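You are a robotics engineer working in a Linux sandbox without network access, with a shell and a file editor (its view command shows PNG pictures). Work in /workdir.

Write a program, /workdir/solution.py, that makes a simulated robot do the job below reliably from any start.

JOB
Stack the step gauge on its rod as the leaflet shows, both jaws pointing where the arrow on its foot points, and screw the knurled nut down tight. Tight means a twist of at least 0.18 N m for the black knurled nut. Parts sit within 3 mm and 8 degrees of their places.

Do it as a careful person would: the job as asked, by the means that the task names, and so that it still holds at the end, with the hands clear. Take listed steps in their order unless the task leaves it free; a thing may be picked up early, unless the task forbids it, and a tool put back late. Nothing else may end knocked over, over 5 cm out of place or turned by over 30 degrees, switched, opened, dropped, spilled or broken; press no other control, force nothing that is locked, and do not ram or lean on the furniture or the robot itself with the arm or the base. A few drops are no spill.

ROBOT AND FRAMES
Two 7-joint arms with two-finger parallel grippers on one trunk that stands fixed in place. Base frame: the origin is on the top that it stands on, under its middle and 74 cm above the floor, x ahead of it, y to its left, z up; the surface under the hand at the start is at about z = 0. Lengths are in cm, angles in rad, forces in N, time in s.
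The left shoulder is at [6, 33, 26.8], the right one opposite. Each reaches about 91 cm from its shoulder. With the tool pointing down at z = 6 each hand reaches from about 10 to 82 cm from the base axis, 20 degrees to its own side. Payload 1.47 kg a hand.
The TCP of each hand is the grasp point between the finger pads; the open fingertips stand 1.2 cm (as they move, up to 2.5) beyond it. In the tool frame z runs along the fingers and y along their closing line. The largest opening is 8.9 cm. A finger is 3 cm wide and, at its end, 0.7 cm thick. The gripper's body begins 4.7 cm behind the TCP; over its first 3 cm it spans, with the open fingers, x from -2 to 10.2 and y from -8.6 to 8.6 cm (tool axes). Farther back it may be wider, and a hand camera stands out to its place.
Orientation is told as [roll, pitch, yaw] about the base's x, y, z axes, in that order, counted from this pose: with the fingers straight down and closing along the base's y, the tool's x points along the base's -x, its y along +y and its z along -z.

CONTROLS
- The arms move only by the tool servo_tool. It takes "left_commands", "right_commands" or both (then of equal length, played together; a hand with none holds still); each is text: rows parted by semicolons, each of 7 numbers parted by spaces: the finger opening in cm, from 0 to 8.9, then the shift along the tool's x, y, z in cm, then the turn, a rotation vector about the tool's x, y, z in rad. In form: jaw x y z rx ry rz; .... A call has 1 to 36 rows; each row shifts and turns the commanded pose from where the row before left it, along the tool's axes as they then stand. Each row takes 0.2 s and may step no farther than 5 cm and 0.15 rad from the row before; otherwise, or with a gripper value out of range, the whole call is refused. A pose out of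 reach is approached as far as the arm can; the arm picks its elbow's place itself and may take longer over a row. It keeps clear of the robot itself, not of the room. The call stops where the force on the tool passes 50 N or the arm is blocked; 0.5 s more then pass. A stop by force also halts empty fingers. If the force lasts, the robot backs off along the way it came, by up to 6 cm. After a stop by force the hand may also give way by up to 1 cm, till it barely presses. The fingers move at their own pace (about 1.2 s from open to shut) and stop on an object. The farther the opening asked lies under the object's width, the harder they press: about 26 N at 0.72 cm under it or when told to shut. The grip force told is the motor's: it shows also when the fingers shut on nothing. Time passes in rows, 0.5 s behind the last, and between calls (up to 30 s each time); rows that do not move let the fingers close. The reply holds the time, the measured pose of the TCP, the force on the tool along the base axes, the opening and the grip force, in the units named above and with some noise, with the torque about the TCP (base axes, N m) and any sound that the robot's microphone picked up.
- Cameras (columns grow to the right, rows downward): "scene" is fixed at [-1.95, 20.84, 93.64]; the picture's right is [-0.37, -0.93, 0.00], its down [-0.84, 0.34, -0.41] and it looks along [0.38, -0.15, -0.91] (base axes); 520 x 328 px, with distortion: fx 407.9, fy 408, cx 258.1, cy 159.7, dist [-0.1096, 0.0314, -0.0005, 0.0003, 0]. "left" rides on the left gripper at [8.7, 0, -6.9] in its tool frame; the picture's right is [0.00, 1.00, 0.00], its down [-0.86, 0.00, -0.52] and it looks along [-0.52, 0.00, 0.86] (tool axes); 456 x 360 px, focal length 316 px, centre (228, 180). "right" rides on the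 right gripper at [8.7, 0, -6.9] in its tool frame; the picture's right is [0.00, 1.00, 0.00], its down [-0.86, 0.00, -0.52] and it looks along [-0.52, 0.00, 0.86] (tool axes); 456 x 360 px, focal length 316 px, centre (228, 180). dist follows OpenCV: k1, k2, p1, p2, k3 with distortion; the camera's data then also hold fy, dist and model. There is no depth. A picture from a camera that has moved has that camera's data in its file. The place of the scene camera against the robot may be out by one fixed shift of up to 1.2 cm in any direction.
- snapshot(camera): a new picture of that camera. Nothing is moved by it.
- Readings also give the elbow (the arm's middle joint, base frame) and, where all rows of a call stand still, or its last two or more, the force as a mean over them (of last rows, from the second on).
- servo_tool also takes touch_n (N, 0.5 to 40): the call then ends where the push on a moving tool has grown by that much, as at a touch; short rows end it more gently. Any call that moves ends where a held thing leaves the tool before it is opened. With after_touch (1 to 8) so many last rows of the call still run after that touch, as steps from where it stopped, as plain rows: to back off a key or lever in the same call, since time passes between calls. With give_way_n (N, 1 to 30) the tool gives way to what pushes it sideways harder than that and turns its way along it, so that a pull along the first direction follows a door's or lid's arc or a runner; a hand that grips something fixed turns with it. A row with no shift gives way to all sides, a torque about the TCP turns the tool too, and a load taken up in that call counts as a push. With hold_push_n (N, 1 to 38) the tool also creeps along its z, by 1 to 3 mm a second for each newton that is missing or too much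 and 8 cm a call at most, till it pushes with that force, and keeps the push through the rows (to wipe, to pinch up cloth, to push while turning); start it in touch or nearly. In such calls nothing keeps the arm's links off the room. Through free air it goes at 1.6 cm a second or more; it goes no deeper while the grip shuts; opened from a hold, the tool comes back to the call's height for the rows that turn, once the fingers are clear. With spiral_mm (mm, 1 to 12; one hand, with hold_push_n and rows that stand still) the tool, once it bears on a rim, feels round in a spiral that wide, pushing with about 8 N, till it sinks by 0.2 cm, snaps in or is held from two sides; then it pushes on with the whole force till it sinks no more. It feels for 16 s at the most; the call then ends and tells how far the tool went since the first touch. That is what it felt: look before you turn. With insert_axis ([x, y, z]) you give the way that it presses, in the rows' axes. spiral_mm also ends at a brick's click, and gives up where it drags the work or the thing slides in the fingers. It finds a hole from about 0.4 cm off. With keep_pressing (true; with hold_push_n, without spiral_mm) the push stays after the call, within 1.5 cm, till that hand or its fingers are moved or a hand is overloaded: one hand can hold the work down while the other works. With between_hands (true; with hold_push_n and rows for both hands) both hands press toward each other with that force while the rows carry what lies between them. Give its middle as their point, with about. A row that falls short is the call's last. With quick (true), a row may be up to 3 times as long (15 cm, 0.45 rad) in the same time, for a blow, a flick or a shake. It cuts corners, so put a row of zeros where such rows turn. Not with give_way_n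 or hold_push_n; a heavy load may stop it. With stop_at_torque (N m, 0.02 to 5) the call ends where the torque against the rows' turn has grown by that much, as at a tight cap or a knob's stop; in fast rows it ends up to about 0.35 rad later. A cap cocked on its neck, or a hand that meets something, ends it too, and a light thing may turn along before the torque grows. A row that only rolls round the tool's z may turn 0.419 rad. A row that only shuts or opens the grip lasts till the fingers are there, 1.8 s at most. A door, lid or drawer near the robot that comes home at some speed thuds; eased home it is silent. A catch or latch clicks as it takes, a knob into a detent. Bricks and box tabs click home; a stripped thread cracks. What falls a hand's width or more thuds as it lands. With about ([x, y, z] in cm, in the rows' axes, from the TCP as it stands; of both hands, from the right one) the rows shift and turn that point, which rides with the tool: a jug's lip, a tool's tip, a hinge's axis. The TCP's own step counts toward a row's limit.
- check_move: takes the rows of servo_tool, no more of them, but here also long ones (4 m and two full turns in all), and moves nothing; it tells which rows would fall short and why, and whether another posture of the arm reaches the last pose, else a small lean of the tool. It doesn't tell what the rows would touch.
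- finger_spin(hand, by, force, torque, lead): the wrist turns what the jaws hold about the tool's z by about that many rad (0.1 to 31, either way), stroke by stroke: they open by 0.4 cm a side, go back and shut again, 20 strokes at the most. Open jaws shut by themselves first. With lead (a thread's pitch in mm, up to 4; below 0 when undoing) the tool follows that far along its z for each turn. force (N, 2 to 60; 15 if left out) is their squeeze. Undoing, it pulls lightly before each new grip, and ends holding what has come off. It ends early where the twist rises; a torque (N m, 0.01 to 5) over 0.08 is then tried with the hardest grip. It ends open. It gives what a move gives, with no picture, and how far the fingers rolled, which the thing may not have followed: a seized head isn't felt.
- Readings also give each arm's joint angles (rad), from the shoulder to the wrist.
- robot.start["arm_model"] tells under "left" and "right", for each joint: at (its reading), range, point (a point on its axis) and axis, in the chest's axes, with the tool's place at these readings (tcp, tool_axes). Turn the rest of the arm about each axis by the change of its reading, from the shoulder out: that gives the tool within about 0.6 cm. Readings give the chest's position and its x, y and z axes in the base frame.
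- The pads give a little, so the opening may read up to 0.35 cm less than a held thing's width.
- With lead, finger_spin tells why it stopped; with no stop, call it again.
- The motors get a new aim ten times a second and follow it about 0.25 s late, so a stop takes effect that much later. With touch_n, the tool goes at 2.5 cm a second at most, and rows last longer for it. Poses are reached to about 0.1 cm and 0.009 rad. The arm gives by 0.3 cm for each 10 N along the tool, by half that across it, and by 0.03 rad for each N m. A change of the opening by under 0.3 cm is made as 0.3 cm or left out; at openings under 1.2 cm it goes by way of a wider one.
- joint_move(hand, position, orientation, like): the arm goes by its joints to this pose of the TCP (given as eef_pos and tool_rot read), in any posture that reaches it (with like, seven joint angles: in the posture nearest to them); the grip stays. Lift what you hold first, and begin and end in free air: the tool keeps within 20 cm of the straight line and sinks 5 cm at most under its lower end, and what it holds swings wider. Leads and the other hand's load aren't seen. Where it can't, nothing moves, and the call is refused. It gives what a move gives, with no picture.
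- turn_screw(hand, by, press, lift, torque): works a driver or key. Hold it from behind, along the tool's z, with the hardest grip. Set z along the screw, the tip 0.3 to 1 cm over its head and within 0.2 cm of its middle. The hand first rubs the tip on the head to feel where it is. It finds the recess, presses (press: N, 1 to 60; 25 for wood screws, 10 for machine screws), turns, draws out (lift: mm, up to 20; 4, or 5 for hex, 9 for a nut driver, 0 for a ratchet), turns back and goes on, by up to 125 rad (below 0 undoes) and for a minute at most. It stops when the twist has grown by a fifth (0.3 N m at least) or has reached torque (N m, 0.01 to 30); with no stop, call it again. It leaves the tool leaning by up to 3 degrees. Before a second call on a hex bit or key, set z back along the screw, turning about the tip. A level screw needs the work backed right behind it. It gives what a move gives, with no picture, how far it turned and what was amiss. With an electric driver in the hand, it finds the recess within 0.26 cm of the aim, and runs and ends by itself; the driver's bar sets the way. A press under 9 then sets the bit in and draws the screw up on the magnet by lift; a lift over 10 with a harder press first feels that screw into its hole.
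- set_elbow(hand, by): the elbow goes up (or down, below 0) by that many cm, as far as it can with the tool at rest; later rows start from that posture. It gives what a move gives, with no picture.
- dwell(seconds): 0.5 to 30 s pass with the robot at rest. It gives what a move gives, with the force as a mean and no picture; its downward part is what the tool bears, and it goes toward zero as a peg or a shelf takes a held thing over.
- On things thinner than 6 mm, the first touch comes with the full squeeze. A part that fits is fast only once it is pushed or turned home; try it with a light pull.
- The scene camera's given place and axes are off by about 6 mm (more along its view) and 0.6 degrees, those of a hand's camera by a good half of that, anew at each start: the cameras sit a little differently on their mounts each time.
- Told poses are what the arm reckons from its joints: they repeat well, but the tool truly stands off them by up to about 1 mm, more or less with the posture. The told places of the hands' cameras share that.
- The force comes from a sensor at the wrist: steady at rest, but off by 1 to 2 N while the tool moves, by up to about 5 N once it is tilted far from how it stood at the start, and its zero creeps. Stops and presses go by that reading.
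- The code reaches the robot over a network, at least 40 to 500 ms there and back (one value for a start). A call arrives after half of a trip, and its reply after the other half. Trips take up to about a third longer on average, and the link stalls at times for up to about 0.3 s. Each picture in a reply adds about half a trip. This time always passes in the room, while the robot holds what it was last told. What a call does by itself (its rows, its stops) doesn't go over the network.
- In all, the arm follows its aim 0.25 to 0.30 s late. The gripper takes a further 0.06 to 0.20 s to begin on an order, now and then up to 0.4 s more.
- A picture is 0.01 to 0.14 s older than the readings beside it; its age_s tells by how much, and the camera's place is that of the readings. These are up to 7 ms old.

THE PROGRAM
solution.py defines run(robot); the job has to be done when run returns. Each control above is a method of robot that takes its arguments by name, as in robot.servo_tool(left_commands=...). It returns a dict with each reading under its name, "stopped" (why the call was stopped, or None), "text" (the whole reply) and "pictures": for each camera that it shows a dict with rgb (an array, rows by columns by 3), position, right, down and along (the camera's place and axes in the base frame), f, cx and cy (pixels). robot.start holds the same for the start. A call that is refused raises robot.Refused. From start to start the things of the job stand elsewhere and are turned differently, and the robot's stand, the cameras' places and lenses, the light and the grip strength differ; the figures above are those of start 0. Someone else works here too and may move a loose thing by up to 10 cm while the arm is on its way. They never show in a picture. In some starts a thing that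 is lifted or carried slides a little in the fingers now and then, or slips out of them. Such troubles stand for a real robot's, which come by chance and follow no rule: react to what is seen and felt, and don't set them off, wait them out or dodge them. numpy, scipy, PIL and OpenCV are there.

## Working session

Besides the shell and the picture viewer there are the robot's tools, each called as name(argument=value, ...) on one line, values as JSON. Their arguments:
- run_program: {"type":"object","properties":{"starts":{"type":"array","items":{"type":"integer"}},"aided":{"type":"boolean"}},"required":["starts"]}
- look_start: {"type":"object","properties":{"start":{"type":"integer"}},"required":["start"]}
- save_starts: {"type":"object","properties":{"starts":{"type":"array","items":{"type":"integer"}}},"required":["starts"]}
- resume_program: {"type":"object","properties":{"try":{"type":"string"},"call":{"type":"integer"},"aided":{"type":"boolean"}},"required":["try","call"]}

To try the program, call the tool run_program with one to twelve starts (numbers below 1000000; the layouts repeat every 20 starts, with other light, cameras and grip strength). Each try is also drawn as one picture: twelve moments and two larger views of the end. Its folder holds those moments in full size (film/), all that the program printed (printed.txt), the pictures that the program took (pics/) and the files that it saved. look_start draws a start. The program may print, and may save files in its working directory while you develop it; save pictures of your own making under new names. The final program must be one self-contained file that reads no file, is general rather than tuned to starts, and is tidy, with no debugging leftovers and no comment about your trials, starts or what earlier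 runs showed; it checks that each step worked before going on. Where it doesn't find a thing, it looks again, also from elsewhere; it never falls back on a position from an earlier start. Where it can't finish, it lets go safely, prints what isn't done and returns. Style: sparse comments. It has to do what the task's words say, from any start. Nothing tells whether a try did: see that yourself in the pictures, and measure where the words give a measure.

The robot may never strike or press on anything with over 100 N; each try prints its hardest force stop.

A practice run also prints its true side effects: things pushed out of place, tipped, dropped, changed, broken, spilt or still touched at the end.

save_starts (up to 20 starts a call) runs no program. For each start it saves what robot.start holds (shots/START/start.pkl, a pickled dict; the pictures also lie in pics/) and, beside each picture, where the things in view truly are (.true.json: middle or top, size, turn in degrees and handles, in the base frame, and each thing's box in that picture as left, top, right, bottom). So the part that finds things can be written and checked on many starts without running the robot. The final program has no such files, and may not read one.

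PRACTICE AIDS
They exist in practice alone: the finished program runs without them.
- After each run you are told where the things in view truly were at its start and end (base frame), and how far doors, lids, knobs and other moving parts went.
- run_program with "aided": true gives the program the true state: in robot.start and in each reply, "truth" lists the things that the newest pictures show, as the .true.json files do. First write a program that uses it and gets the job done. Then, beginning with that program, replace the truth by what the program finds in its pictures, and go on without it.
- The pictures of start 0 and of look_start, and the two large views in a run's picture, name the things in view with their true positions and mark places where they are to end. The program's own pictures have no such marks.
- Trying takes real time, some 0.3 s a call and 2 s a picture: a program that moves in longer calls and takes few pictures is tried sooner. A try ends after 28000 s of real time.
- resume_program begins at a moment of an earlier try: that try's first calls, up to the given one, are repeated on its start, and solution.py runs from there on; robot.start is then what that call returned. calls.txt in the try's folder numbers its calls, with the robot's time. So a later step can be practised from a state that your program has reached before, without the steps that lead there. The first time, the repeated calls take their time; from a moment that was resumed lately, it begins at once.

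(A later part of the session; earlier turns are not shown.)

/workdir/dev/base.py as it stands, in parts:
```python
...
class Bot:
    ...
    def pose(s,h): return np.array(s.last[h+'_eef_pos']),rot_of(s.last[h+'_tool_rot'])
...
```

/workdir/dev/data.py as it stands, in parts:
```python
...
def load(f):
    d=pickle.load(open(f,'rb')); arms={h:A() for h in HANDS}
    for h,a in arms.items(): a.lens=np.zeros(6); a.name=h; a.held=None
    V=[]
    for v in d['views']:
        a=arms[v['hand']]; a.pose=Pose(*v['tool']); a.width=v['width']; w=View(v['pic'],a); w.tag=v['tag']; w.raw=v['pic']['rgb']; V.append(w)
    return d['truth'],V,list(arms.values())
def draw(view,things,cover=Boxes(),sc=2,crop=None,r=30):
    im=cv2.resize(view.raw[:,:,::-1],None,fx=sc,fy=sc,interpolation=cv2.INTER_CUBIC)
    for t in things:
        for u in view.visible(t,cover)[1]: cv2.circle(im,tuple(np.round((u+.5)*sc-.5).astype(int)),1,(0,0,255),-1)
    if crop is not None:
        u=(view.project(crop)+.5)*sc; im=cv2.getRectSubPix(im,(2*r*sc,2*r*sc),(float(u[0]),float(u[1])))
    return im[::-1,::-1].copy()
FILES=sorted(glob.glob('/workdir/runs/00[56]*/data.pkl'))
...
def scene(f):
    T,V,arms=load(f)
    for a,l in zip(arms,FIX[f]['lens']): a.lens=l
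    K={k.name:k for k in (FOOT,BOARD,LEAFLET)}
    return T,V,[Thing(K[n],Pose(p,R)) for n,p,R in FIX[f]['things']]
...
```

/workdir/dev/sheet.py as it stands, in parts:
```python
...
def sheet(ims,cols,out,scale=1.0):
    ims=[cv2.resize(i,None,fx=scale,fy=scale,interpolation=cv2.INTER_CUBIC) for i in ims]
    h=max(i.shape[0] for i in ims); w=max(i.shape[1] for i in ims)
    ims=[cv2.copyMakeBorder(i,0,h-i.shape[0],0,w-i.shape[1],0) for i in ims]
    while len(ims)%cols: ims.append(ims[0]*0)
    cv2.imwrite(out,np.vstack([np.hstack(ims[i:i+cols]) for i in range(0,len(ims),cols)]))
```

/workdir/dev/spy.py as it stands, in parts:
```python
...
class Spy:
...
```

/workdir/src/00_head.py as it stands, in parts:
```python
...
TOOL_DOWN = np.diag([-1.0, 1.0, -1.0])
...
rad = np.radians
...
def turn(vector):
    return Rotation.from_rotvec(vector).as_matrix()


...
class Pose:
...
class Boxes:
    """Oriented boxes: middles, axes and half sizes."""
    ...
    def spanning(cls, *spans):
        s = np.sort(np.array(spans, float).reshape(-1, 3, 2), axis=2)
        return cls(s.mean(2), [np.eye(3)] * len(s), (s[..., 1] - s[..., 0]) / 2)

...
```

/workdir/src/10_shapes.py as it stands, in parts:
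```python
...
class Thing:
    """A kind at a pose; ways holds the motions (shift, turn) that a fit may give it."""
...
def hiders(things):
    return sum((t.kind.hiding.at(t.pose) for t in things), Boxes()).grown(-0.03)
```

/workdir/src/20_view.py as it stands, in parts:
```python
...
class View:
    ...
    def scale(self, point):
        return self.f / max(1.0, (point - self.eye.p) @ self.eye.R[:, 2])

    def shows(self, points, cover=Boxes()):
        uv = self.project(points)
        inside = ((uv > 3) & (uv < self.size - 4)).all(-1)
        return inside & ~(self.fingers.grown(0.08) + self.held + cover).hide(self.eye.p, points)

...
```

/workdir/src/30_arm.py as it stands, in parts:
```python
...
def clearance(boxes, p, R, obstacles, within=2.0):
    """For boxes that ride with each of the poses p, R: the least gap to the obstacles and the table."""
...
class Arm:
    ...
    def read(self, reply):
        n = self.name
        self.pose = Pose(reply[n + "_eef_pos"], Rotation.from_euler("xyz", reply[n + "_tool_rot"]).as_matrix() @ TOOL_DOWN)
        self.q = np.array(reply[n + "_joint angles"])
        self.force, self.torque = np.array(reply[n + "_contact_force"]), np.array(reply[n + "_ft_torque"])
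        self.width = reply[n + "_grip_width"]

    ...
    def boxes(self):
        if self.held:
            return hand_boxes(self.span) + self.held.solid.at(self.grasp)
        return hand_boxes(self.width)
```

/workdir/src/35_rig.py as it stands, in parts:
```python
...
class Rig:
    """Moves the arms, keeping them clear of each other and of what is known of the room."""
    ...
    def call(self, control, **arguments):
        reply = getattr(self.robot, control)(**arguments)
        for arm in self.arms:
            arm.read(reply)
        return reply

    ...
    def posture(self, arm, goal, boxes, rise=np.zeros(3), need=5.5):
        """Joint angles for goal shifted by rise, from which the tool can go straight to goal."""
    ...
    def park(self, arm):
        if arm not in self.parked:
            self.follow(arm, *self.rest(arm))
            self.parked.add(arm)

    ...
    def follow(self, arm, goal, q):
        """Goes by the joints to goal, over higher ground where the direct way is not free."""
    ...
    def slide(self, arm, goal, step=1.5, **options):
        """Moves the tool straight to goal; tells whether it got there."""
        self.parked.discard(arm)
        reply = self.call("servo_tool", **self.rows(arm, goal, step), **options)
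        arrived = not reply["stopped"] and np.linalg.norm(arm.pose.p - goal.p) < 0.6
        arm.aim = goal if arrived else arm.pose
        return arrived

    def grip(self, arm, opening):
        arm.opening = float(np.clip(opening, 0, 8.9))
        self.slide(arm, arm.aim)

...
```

```bash
cd /workdir && cat > /tmp/a.py <<'E'
exec(open('/workdir/dev/data.py').read())
PP={**pickle.load(open('dev/parts0.pkl','rb')),**pickle.load(open('dev/parts1.pkl','rb'))}
ims=[]
for n,k,pred in (('109',COLLAR,None),('112',COLLAR,None),('110',NUT,None),('107',JAW,1),('106',JAW,1)):
    f=[f for f in FILES if 'start'+n in f][0]; T,V,th=scene(f)
    loose=[Thing(STACK[i],Pose(p,R)) for i,p,R,_ in PP[f]]
    t=max([t for t in loose if t.kind is k],key=lambda t:t.tilt); c=t.middle
    U=sorted([v for v in V if v.shows(c,hiders(th))],key=lambda v:-v.scale(c))
    for v in U[:2]+[v for v in U if v.tag=='over'][:1]:
        r=int((5 if v.tag!='over' else 9)*v.scale(c)); ims.append(cv2.resize(draw(v,[t],hiders(th),crop=c,r=r,sc=3),(300,300),interpolation=cv2.INTER_AREA))
sheet(ims,6,'v/a.png',1)
E
python3 /tmp/a.py
cat > dev/exp1.py <<'E'
def run(robot):
    robot=Spy(robot); rig=Rig(robot,lambda:Boxes.spanning([12,70,-40,48,0,16],[42,80,-50,50,0,27])); arm=rig.arms[1]
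    for a in rig.arms: rig.slide(a,Pose([*a.pose.p[:2],38],a.pose.R),3)
    rig.park(rig.arms[0]); rig.grip(arm,2.4)
    for th,roll in ((0,0),(15,0),(30,0),(45,0),(60,0),(-15,0),(-30,0),(0,20),(0,40)):
        R=turn(Z*np.pi/2*(1 if th<0 else -1))@TOOL_DOWN@turn(Y*rad(th))@turn(X*rad(roll))
        R=turn(Z*np.pi)@R if th else R
        for yaw in (0,np.pi,1.57,-1.57):
            g=Pose([36,-56,7],turn(Z*yaw)@R); q=rig.posture(arm,g,arm.boxes())
            if q is not None and clearance(arm.boxes(),g.p,g.R,rig.obstacles())[0]>1: break
        rig.follow(arm,g,q)
        low=7-clearance(arm.boxes(),g.p,g.R,Boxes(),9)[0]
        rig.slide(arm,Pose([36,-56,low+.5],g.R),1.0,touch_n=3)
        rig.slide(arm,Pose([36,-56,low-.7],g.R),.04,touch_n=2)
        r=rig.call('dwell',seconds=.5)
        print(th,roll,'model gap at touch %.2f'%clearance(arm.boxes(),arm.pose.p,arm.pose.R,Boxes(),9)[0],'z %.2f'%arm.pose.p[2],arm.force,arm.torque,arm.width)
        rig.slide(arm,g)
E
cat src/00_head.py src/30_arm.py src/35_rig.py dev/spy.py dev/exp1.py > solution.py
```

```text
(no output)
```

View /workdir/v/a.png

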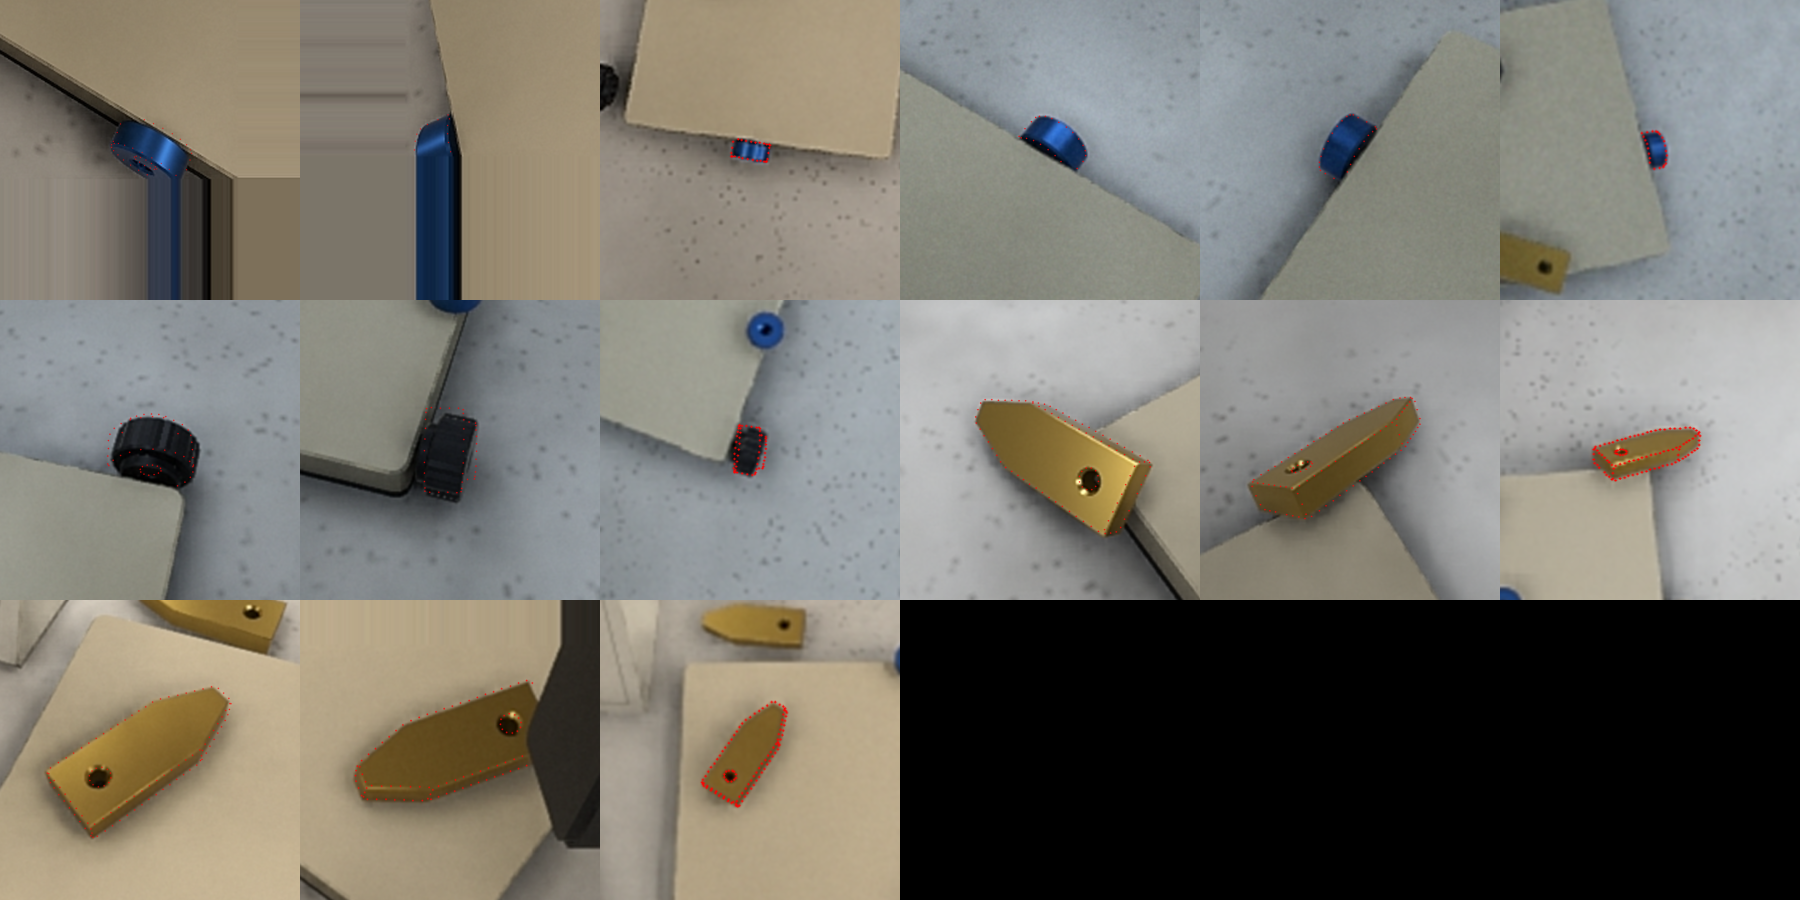

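run_program(starts=[0])

```text
start 0: the program crashed; ended at 22 s after 11 calls; force stops 0; side effects: none; picture: runs/007_start0/film.png
truly, at the start (base frame, cm): step gauge foot middle [34.2, 10.4, 7.3], turned -112.0 degrees; tall steel stacking block middle [42.8, 42.4, 1.2], turned -14.0 degrees; measuring jaw middle [42.2, -16.3, 0.5], turned 94.0 degrees; white ceramic stacking block middle [33.7, 36.4, 2.8], turned -25.0 degrees; grey carbide stacking block middle [43.6, 25.3, 2.3], turned 70.0 degrees; measuring jaw middle [26.8, -10.4, 2.3], turned -85.0 degrees; short steel stacking block middle [39.5, 32.5, 2.6], turned -138.0 degrees; blue thrust collar middle [31.5, -7.3, 2.3], turned 97.0 degrees; black knurled nut middle [33.0, -19.4, 2.6], turned -156.0 degrees; grey step gauge board middle [37.2, 30.3, 0.9], turned -77.0 degrees; beige step gauge board middle [31.5, -12.5, 0.9], turned -85.0 degrees; step gauge leaflet middle [59.0, 9.9, 13.3], turned -88.0 degrees
truly, at the end (base frame, cm): step gauge foot middle [34.2, 10.4, 7.3], turned -112.0 degrees; tall steel stacking block middle [42.8, 42.4, 1.2], turned -14.0 degrees; measuring jaw middle [42.2, -16.3, 0.5], turned 94.0 degrees; white ceramic stacking block middle [33.7, 36.4, 2.8], turned -25.0 degrees; grey carbide stacking block middle [43.6, 25.3, 2.3], turned 70.0 degrees; measuring jaw middle [26.8, -10.4, 2.3], turned -85.0 degrees; short steel stacking block middle [39.5, 32.5, 2.6], turned -138.0 degrees; blue thrust collar middle [31.5, -7.3, 2.3], turned 97.0 degrees; black knurled nut middle [33.0, -19.4, 2.6], turned -156.0 degrees; beige step gauge board middle [31.5, -12.5, 0.9], turned -85.0 degrees
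0 0 model gap at touch 0.05 z 2.56 [0.3 0.  0.3] [0.01 0.07 0.  ] 2.41
Traceback (most recent call last):
  File "solution.py", line 428, in run
    rig.follow(arm,g,q)
    ~~~~~~~~~~^^^^^^^^^
  File "solution.py", line 341, in follow
    raise Unreachable(f"no free way for the {arm.name} arm")
<run_path>.Unreachable: no free way for the right arm
```

```bash
cd /workdir && cut -c1-200 runs/007_start0/log.txt | tail -7; sed -i 's/\[12,70,-40,48,0,16\],\[42,80,-50,50,0,27\]/[12,70,-24,48,0,15],[46,80,-14,50,0,27]/; s/36,-56/36,-50/g' dev/exp1.py; sed -i "s/        r=rig.call('dwell',seconds=.5)/        f0=arm.force; r=rig.call('dwell',seconds=.5)/; s/arm.force,arm.torque/f0,arm.force,arm.torque/" dev/exp1.py; cat src/00_head.py src/30_arm.py src/35_rig.py dev/spy.py dev/exp1.py > solution.py
```

```text
  #5 10s joint r [23.99, -60.03, 36.01] [0.002, 0.001, -2.599] F [0.3, 0.2, -0.1] T [-0.03, 0.04, 0.01] w 2.41 0.1   dq 0.05
  #6 12s joint r [36.04, -55.98, 29.98] [0.002, 0.0, -1.567] F [0.0, -0.3, 0.1] T [0.03, 0.0, 0.0] w 2.41 0.1   dq 0.04
  #7 14s joint r [36.01, -55.96, 6.98] [0.003, 0.0, -1.571] F [0.1, 0.0, 0.3] T [0.0, 0.03, 0.01] w 2.41 0.0   dq 0.08
  #8 16s servo r [36.01, -56.01, 3.02] [0.003, 0.0, -1.571] F [0.5, 0.0, 0.2] T [0.0, 0.07, 0.0] w 2.41 0.0   
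  #9 19s servo r [35.99, -55.97, 2.56] [0.003, 0.0, -1.571] F [0.1, 0.1, 0.4] T [-0.03, 0.03, 0.0] w 2.41 0.1 stopped in row 13 (right hand): the force on the tool changed by as much as was asked; the
  #10 20s dwell r [35.99, -55.97, 2.56] [0.003, 0.0, -1.571] F [0.3, 0.0, 0.3] T [0.01, 0.07, 0.0] w 2.41 0.1   
  #11 22s servo r [35.99, -56.0, 7.01] [-0.004, 0.002, -1.571] F [0.1, 0.2, 0.1] T [-0.04, 0.03, 0.0] w 2.41 0.1   
```

run_program(starts=[0])

```text
start 0: the program ran to its end; ended at 104 s after 50 calls; force stops 0; side effects: none; picture: runs/008_start0/film.png
truly, at the start (base frame, cm): step gauge foot middle [34.2, 10.4, 7.3], turned -112.0 degrees; tall steel stacking block middle [42.8, 42.4, 1.2], turned -14.0 degrees; measuring jaw middle [42.2, -16.3, 0.5], turned 94.0 degrees; white ceramic stacking block middle [33.7, 36.4, 2.8], turned -25.0 degrees; grey carbide stacking block middle [43.6, 25.3, 2.3], turned 70.0 degrees; measuring jaw middle [26.8, -10.4, 2.3], turned -85.0 degrees; short steel stacking block middle [39.5, 32.5, 2.6], turned -138.0 degrees; blue thrust collar middle [31.5, -7.3, 2.3], turned 97.0 degrees; black knurled nut middle [33.0, -19.4, 2.6], turned -156.0 degrees; grey step gauge board middle [37.2, 30.3, 0.9], turned -77.0 degrees; beige step gauge board middle [31.5, -12.5, 0.9], turned -85.0 degrees; step gauge leaflet middle [59.0, 9.9, 13.3], turned -88.0 degrees
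truly, at the end (base frame, cm): step gauge foot middle [34.2, 10.4, 7.3], turned -112.0 degrees; tall steel stacking block middle [42.8, 42.4, 1.2], turned -14.0 degrees; measuring jaw middle [42.2, -16.3, 0.5], turned 94.0 degrees; white ceramic stacking block middle [33.7, 36.4, 2.8], turned -25.0 degrees; grey carbide stacking block middle [43.6, 25.3, 2.3], turned 70.0 degrees; measuring jaw middle [26.8, -10.4, 2.3], turned -85.0 degrees; short steel stacking block middle [39.5, 32.5, 2.6], turned -138.0 degrees; blue thrust collar middle [31.5, -7.3, 2.3], turned 97.0 degrees; black knurled nut middle [33.0, -19.4, 2.6], turned -156.0 degrees; yellow polishing cloth middle [10.1, -63.3, 1.9], its own corners [[4.5, -63.5, 0.1], [10.0, -71.5, 0.1], [15.1, -71.2, 0.5], [9.0, -49.4, 0.1]], 27% lying open; beige step gauge board middle [31.5, -12.5, 0.9], turned -85.0 degrees
0 0 model gap at touch 0.06 z 2.57 [ 0.1 -0.1  0.2] [ 0.3 -0.2 -0.1] [0.02 0.04 0.01] 2.41
15 0 model gap at touch 0.01 z 2.84 [ 0.  -0.1  0.4] [ 0.4 -0.4  0.1] [ 0.05  0.09 -0.01] 2.41
30 0 model gap at touch -0.01 z 2.96 [ 0.5 -1.   0.5] [ 0.7 -0.9  0.4] [ 0.15  0.12 -0.06] 2.41
45 0 model gap at touch -0.04 z 2.87 [ 1.1 -1.6  0.7] [ 1.2 -1.2  0.6] [ 0.19  0.17 -0.11] 2.41
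60 0 model gap at touch -0.08 z 2.56 [ 1.6 -2.1  1.1] [ 1.6 -2.2  1.1] [ 0.3   0.18 -0.17] 2.41
-15 0 model gap at touch 0.01 z 2.85 [ 0.5 -0.5  0.1] [ 0.6 -0.5  0.1] [ 0.08  0.11 -0.02] 2.41
-30 0 model gap at touch -0.01 z 2.96 [ 0.8 -0.8  0. ] [ 1.1 -0.9  0.3] [ 0.15  0.17 -0.07] 2.41
0 20 model gap at touch -0.06 z 2.97 [-0.4 -0.5  0.5] [ 0.1 -0.7  0.2] [ 0.06  0.01 -0.01] 2.41
0 40 model gap at touch -0.06 z 3.11 [ 0.  -1.5  1.2] [ 0.3 -1.4  1. ] [ 0.14  0.02 -0.09] 2.38
```

```bash
cd /workdir && ls -la . src dev && wc -l src/*.py
```

```text
.:
total 60
drwxr-xr-x  9 agent agent  4096 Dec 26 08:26 .
drwxr-xr-x 22 root  root   4096 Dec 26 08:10 ..
drwxr-xr-x  2 agent agent  4096 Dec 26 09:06 dev
drwxr-xr-x  2 agent agent  4096 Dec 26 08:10 pics
drwxr-xr-x 21 agent agent  4096 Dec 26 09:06 runs
drwxr-xr-x 22 agent agent  4096 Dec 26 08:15 shots
-rw-r--r--  1 agent agent 20384 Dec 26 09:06 solution.py
drwxr-xr-x  2 agent agent  4096 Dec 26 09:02 src
drwxr-xr-x  3 agent agent  4096 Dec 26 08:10 start0
drwxr-xr-x  2 agent agent  4096 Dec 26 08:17 v

dev:
total 92
drwxr-xr-x 2 agent agent  4096 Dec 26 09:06 .
drwxr-xr-x 9 agent agent  4096 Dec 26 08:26 ..
-rw-r--r-- 1 agent agent  1743 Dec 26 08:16 base.py
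-rw-r--r-- 1 agent agent  1833 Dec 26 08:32 collect.py
-rw-r--r-- 1 agent agent  1395 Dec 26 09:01 data.py
-rw-r--r-- 1 agent agent  1131 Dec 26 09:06 exp1.py
-rw-r--r-- 1 agent agent 12165 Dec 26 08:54 fix.pkl
-rw-r--r-- 1 agent agent  1107 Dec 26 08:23 kin0.py
-rw-r--r-- 1 agent agent   238 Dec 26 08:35 load.py
-rw-r--r-- 1 agent agent  3475 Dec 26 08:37 meas.py
-rw-r--r-- 1 agent agent  9600 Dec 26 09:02 parts0.pkl
-rw-r--r-- 1 agent agent  9600 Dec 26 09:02 parts1.pkl
-rw-r--r-- 1 agent agent   440 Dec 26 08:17 sheet.py
-rw-r--r-- 1 agent agent  1438 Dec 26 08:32 spy.py
-rw-r--r-- 1 agent agent  1168 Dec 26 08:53 t_fix.py
-rw-r--r-- 1 agent agent  1315 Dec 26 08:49 t_parts.py
-rw-r--r-- 1 agent agent  1382 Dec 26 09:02 t_plan.py

src:
total 72
drwxr-xr-x 2 agent agent  4096 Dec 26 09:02 .
drwxr-xr-x 9 agent agent  4096 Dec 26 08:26 ..
-rw-r--r-- 1 agent agent  3969 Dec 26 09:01 00_head.py
-rw-r--r-- 1 agent agent  7164 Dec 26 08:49 10_shapes.py
-rw-r--r-- 1 agent agent  9983 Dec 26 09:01 20_view.py
-rw-r--r-- 1 agent agent 11648 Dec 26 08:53 22_find.py
-rw-r--r-- 1 agent agent  6254 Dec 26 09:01 30_arm.py
-rw-r--r-- 1 agent agent  7592 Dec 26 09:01 35_rig.py
-rw-r--r-- 1 agent agent 11138 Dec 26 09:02 40_plan.py
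  107 src/00_head.py
  142 src/10_shapes.py
  185 src/20_view.py
  218 src/22_find.py
  128 src/30_arm.py
  159 src/35_rig.py
  211 src/40_plan.py
 1150 total
```

```bash
cd /workdir && cat src/00_head.py src/10_shapes.py
```

```text
"""Stacks the step gauge on its rod and screws the knurled nut down. Units: cm, rad, N."""
import itertools

import cv2
import numpy as np
from scipy import ndimage, sparse
from scipy.optimize import linear_sum_assignment
from scipy.spatial.transform import Rotation

HANDS = ("left", "right")
X, Y, Z = np.eye(3)
TOOL_DOWN = np.diag([-1.0, 1.0, -1.0])
CAMERA_AT = np.array([8.7, 0.0, -6.9])
CAMERA_AXES = np.array([[0.0, 1.0, 0.0], [-0.856, 0.0, -0.517], [-0.517, 0.0, 0.856]]).T
rad = np.radians


class Trouble(Exception):
    """A step did not work."""


def turn(vector):
    return Rotation.from_rotvec(vector).as_matrix()


def turn_of(R):
    return Rotation.from_matrix(R).as_rotvec()


def unit(v):
    return v / np.maximum(np.linalg.norm(v, axis=-1, keepdims=True), 1e-9)


def heading(v):
    return np.arctan2(v[1], v[0])


class Pose:
    def __init__(self, p=(0, 0, 0), R=np.eye(3)):
        self.p, self.R = np.array(p, float), np.array(R, float)

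    def __matmul__(self, other):
        return Pose(self(other.p), self.R @ other.R)

    def __call__(self, points):
        return np.asarray(points) @ self.R.T + self.p

    def inverse(self):
        return Pose(-self.R.T @ self.p, self.R.T)

    def shifted(self, by):
        return Pose(self.p + by, self.R)


class Boxes:
    """Oriented boxes: middles, axes and half sizes."""

    def __init__(self, c=(), R=(), half=()):
        self.c = np.array(c, float).reshape(-1, 3)
        self.R = np.array(R, float).reshape(-1, 3, 3)
        self.half = np.array(half, float).reshape(-1, 3)

    @classmethod
    def spanning(cls, *spans):
        s = np.sort(np.array(spans, float).reshape(-1, 3, 2), axis=2)
        return cls(s.mean(2), [np.eye(3)] * len(s), (s[..., 1] - s[..., 0]) / 2)

    def __add__(self, other):
        return Boxes(np.r_[self.c, other.c], np.r_[self.R, other.R], np.r_[self.half, other.half])

    def at(self, pose):
        return Boxes(pose(self.c), pose.R @ self.R, self.half)

    def grown(self, by):
        return Boxes(self.c, self.R, np.maximum(self.half + by, 0.01))

    def hide(self, eye, points):
        """Which points lie behind or inside a box as seen from eye."""
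        start = np.einsum("bij,bi->bj", self.R, eye - self.c)
        ray = (points.reshape(-1, 3) - eye) @ self.R
        ray[np.abs(ray) < 1e-9] = 1e-9
        middle, span = -start[:, None] / ray, self.half[:, None] / np.abs(ray)
        near, far = (middle - span).max(2), (middle + span).min(2)
        return ((near < far) & (near < 1) & (far > 0)).any(0).reshape(points.shape[:-1])

    def depth(self, points):
        """Distance of each point from the nearest box, below zero inside."""
        d = np.abs((points.reshape(1, -1, 3) - self.c[:, None]) @ self.R) - self.half[:, None]
        d = np.linalg.norm(np.maximum(d, 0), axis=2) + np.minimum(d.max(2), 0)
        return d.min(0, initial=99.0).reshape(points.shape[:-1])

    def gaps(self, others, within=3.0):
        """For each box a lower bound of its distance from the others (separating axes)."""
        out = np.full(len(self.c), float(within))
        mine, theirs = ((np.abs(b.R) @ b.half[..., None])[..., 0] for b in (self, others))
        near = np.ones((len(self.c), len(others.c)), bool)
        for k in range(3):
            near &= np.abs(self.c[:, k, None] - others.c[:, k]) < mine[:, k, None] + theirs[:, k] + within
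        i, j = np.nonzero(near)
        a, b = self.R[i].transpose(0, 2, 1), others.R[j].transpose(0, 2, 1)
        crossed = np.cross(a[:, :, None], b[:, None]).reshape(-1, 9, 3)
        axes = unit(np.concatenate([a, b, crossed], 1))
        apart = np.abs(axes @ (self.c[i] - others.c[j])[..., None]) - np.abs(axes @ self.R[i]) @ self.half[i, :, None]
        apart = (apart - np.abs(axes @ others.R[j]) @ others.half[j, :, None])[..., 0]
        apart[:, 6:][np.linalg.norm(crossed, axis=2) < 1e-3] = -99
        np.minimum.at(out, i, apart.max(1, initial=-99))
        return out


# Shapes. An edge row holds: point, tangent, the normals of both faces, outline-only flag, length it stands for.

def rectangle(x0, x1, y0, y1):
    return [(x0, y0), (x1, y0), (x1, y1), (x0, y1)]


def circle(radius, n=24, x=0.0):
    return [(x + radius * np.cos(a), radius * np.sin(a)) for a in np.arange(n) * 2 * np.pi / n]


def line(a, b, step, first, second, outline=False, weight=1.0):
    a, b = np.array(a, float), np.array(b, float)
    length = np.linalg.norm(b - a)
    n = max(1, round(length / step))
    return [[*(a + (b - a) * (i + 0.5) / n), *unit(b - a), *first, *second, outline, weight * length / n]
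            for i in range(n)]


def prism(corners, z0, z1, step, smooth=False, bottom=True):
    corners, rows = np.array(corners, float), []
    ahead = np.roll(corners, -1, 0)
    normals = np.cross(np.c_[unit(ahead - corners), np.zeros(len(corners))], Z)
    for i, (a, b) in enumerate(zip(corners, ahead)):
        rows += line([*a, z1], [*b, z1], step, Z, normals[i])
        rows += line([*a, z0], [*b, z0], step, -Z, normals[i]) if bottom else []
        rows += line([*a, z0], [*a, z1], step, normals[i - 1], normals[i], smooth)
    return rows


class Kind:
    def __init__(self, name, edges, solid, hiding=None):
        self.name, self.edges, self.solid = name, np.array(edges, float), solid
        self.hiding = solid if hiding is None else hiding


def label_edges(weight):
    marks = [(1.2, y, z) for y, z in rectangle(-1.0, 1.0, -0.32, 0.32)]
    return [row for R in (turn(Z * i * np.pi / 2) for i in range(4)) for a, b in zip(marks, np.roll(marks, 1, 0))
            for row in line(R @ a, R @ b, 0.35, R @ X, R @ X, weight=weight)]


def drum(radius, z0, z1):
    return Boxes([(0, 0, (z0 + z1) / 2)] * 6, [turn(Z * i * np.pi / 6) for i in range(6)],
                 [(0.98 * radius, 0.26 * radius, (z1 - z0) / 2)] * 6)


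class Part(Kind):
    """A plate with an outline in x and y and a bore along z through the origin; the nut has a hub underneath.

    light and red are the ranges of its colour against the table."""

    def __init__(self, name, form, outline, height, light, red=(-4, 4), label=0.0, hub=0.0):
        self.form, self.outline, self.height, self.hub = form, np.array(outline, float), height, hub
        self.tones = np.array([light, red])
        low, high = self.outline.min(0), self.outline.max(0)
        self.middle, top, bottom = np.array([*(low + high) / 2, 0]), height / 2, hub - height / 2
        self.corners = np.array([[*c, z] for c in outline for z in (bottom, top)])
        edges = prism(outline, bottom, top, 0.3, form == "round") + (label_edges(label) if label else [])
        bore = circle(0.35, 12)
        for up, (a, b) in itertools.product((1, -1), zip(bore, np.roll(bore, 1, 0))):
            edges += line([*a, up * (top - 0.05)], [*b, up * (top - 0.05)], 1, up * Z, up * Z, weight=1.5)
        solid = {"block": Boxes.spanning([-1.2, 1.2, -1.2, 1.2, -top, top]), "round": drum(high[0], bottom, top),
                 "jaw": Boxes.spanning([-3.2, 1.2, -1.2, 1.2, -top, top], [-4.2, -3.2, -1.1, 1.1, -top, top],
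                                       [-5.2, -4.2, -0.75, 0.75, -top, top])}[form]
        if hub:
            rows = np.array(prism(circle(0.95), -top, bottom, 0.3, True))
            rows = rows[rows[:, 8] < 0.5]
            rim = rows[:, 12] == 0
            rows[rim, 9:12] = unit(rows[rim, 9:12] - Z)
            edges, solid = edges + rows.tolist(), solid + drum(0.95, -top, bottom)
            self.corners = np.r_[self.corners, [[*c, -top] for c in circle(0.95)]]
        super().__init__(name, edges, solid)
        spins = {"block": 4, "jaw": 1, "round": 24}[form]
        self.symmetries = np.array([turn(Z * 2 * np.pi * i / spins) @ turn(X * flip)
                                    for flip in ((0,) if hub else (0, np.pi)) for i in range(spins)])


SQUARE = rectangle(-1.2, 1.2, -1.2, 1.2)
BLADE = [(1.2, -1.2), (1.2, 1.2), (-3.2, 1.2), (-5.2, 0.4), (-5.2, -0.4), (-3.2, -1.2)]
TALL = Part("30 mm steel block", "block", SQUARE, 3.0, (-60, 50), label=0.5)
WHITE = Part("20 mm ceramic block", "block", SQUARE, 2.0, (-40, 50))
SHORT = Part("15 mm steel block", "block", SQUARE, 1.5, (-60, 50), label=0.5)
CARBIDE = Part("10 mm carbide block", "block", SQUARE, 1.0, (-95, -32), label=0.7)
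JAW = Part("jaw", "jaw", BLADE, 1.0, (-95, 60), (6, 30))
COLLAR = Part("collar", "round", circle(1.09), 1.0, (-105, 10), (-35, -8))
NUT = Part("nut", "round", circle(1.39), 1.6, (-170, -78), hub=0.42)
STACK = (TALL, JAW, WHITE, CARBIDE, JAW, SHORT, COLLAR, NUT)

# The foot's origin lies under the rod, its fence stands toward +y and its arrow points along -x.
PLATE_TOP, FENCE_TOP, ROD_TOP, BOARD_TOP = 2.0, 11.2, 14.6, 1.8
FOOT = Kind("foot",
            prism(rectangle(-6, 6, -4.24, 4.24), 0, PLATE_TOP - 0.06, 0.6, bottom=False)
            + prism(rectangle(-1.5, 1.5, 1.42, 2.32), PLATE_TOP, FENCE_TOP - 0.02, 0.4, bottom=False)
            + [row for row in prism(circle(0.29), PLATE_TOP + 3, ROD_TOP - 0.1, 0.5, True, False) if row[12]],
            Boxes.spanning([-6, 6, -4.25, 4.25, 0, PLATE_TOP], [-1.5, 1.5, 1.4, 2.33, 0, FENCE_TOP],
                           [-0.3, 0.3, -0.3, 0.3, 0, ROD_TOP]),
            Boxes.spanning([-6, 6, -4.25, 4.25, 0, PLATE_TOP - 0.05], [-1.5, 1.5, 1.42, 2.32, 0, FENCE_TOP],
                           [-0.22, 0.22, -0.22, 0.22, 0, ROD_TOP]))
BOARD = Kind("board",
             [row for R in (turn(Z * i * np.pi / 2) for i in range(4))
              for row in line(R @ [7.97, -7, BOARD_TOP - 0.06], R @ [7.97, 7, BOARD_TOP - 0.06], 0.7, Z, R @ X, True)],
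             Boxes.spanning([-8, 8, -7.6, 7.6, 0, BOARD_TOP], [-7.6, 7.6, -8, 8, 0, BOARD_TOP]))


def leaflet_kind():
    face = Pose((0, 0, 0.2), turn(X * rad(62)))
    strokes = [(-20.3, v, 20.3, v) for v in (0.8, 9.4, 18.0)] + [(-21, 0, 21, 0), (-21, 0, -21, 20), (21, 0, 21, 20)]
    strokes += [(-10.15, 0.8, -10.15, 20), (0, 9.4, 0, 20), (10.15, 9.4, 10.15, 20), (5.1, 0.8, 5.1, 9.4)]
    strokes += 2 * [(8, 1.15, 17.7, 1.15), (8, 7.7, 17.7, 7.7), (8, 1.15, 8, 7.7), (17.7, 1.15, 17.7, 7.7)]
    edges = [row for u0, v0, u1, v1 in strokes
             for row in line(face([u0, v0, 0]), face([u1, v1, 0]), 2.5, face.R @ Z, face.R @ Z)]
    sheet = Boxes.spanning([-21, 21, 0, 30, -0.6, 0]).at(face)
    return Kind("leaflet", edges, sheet.grown(0.5) + Boxes.spanning([-21, 21, 1, 20, 0, 1], [-21, 21, 10, 20, 0, 20]), sheet)


LEAFLET = leaflet_kind()
FLAT, FREE = np.eye(6)[:, [0, 1, 5]], np.eye(6)


class Thing:
    """A kind at a pose; ways holds the motions (shift, turn) that a fit may give it."""

    def __init__(self, kind, pose, ways=FLAT):
        self.kind, self.pose, self.ways, self.score, self.share = kind, pose, ways, 0.0, 0.0

    @property
    def middle(self):
        return self.pose(self.kind.middle)

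    @property
    def tilt(self):
        return np.arccos(np.clip((self.kind.symmetries[:, :, 2] @ self.pose.R[2]).max(), -1, 1))


def solids(things):
    return sum((t.kind.solid.at(t.pose) for t in things), Boxes())


def hiders(things):
    return sum((t.kind.hiding.at(t.pose) for t in things), Boxes()).grown(-0.03)
```

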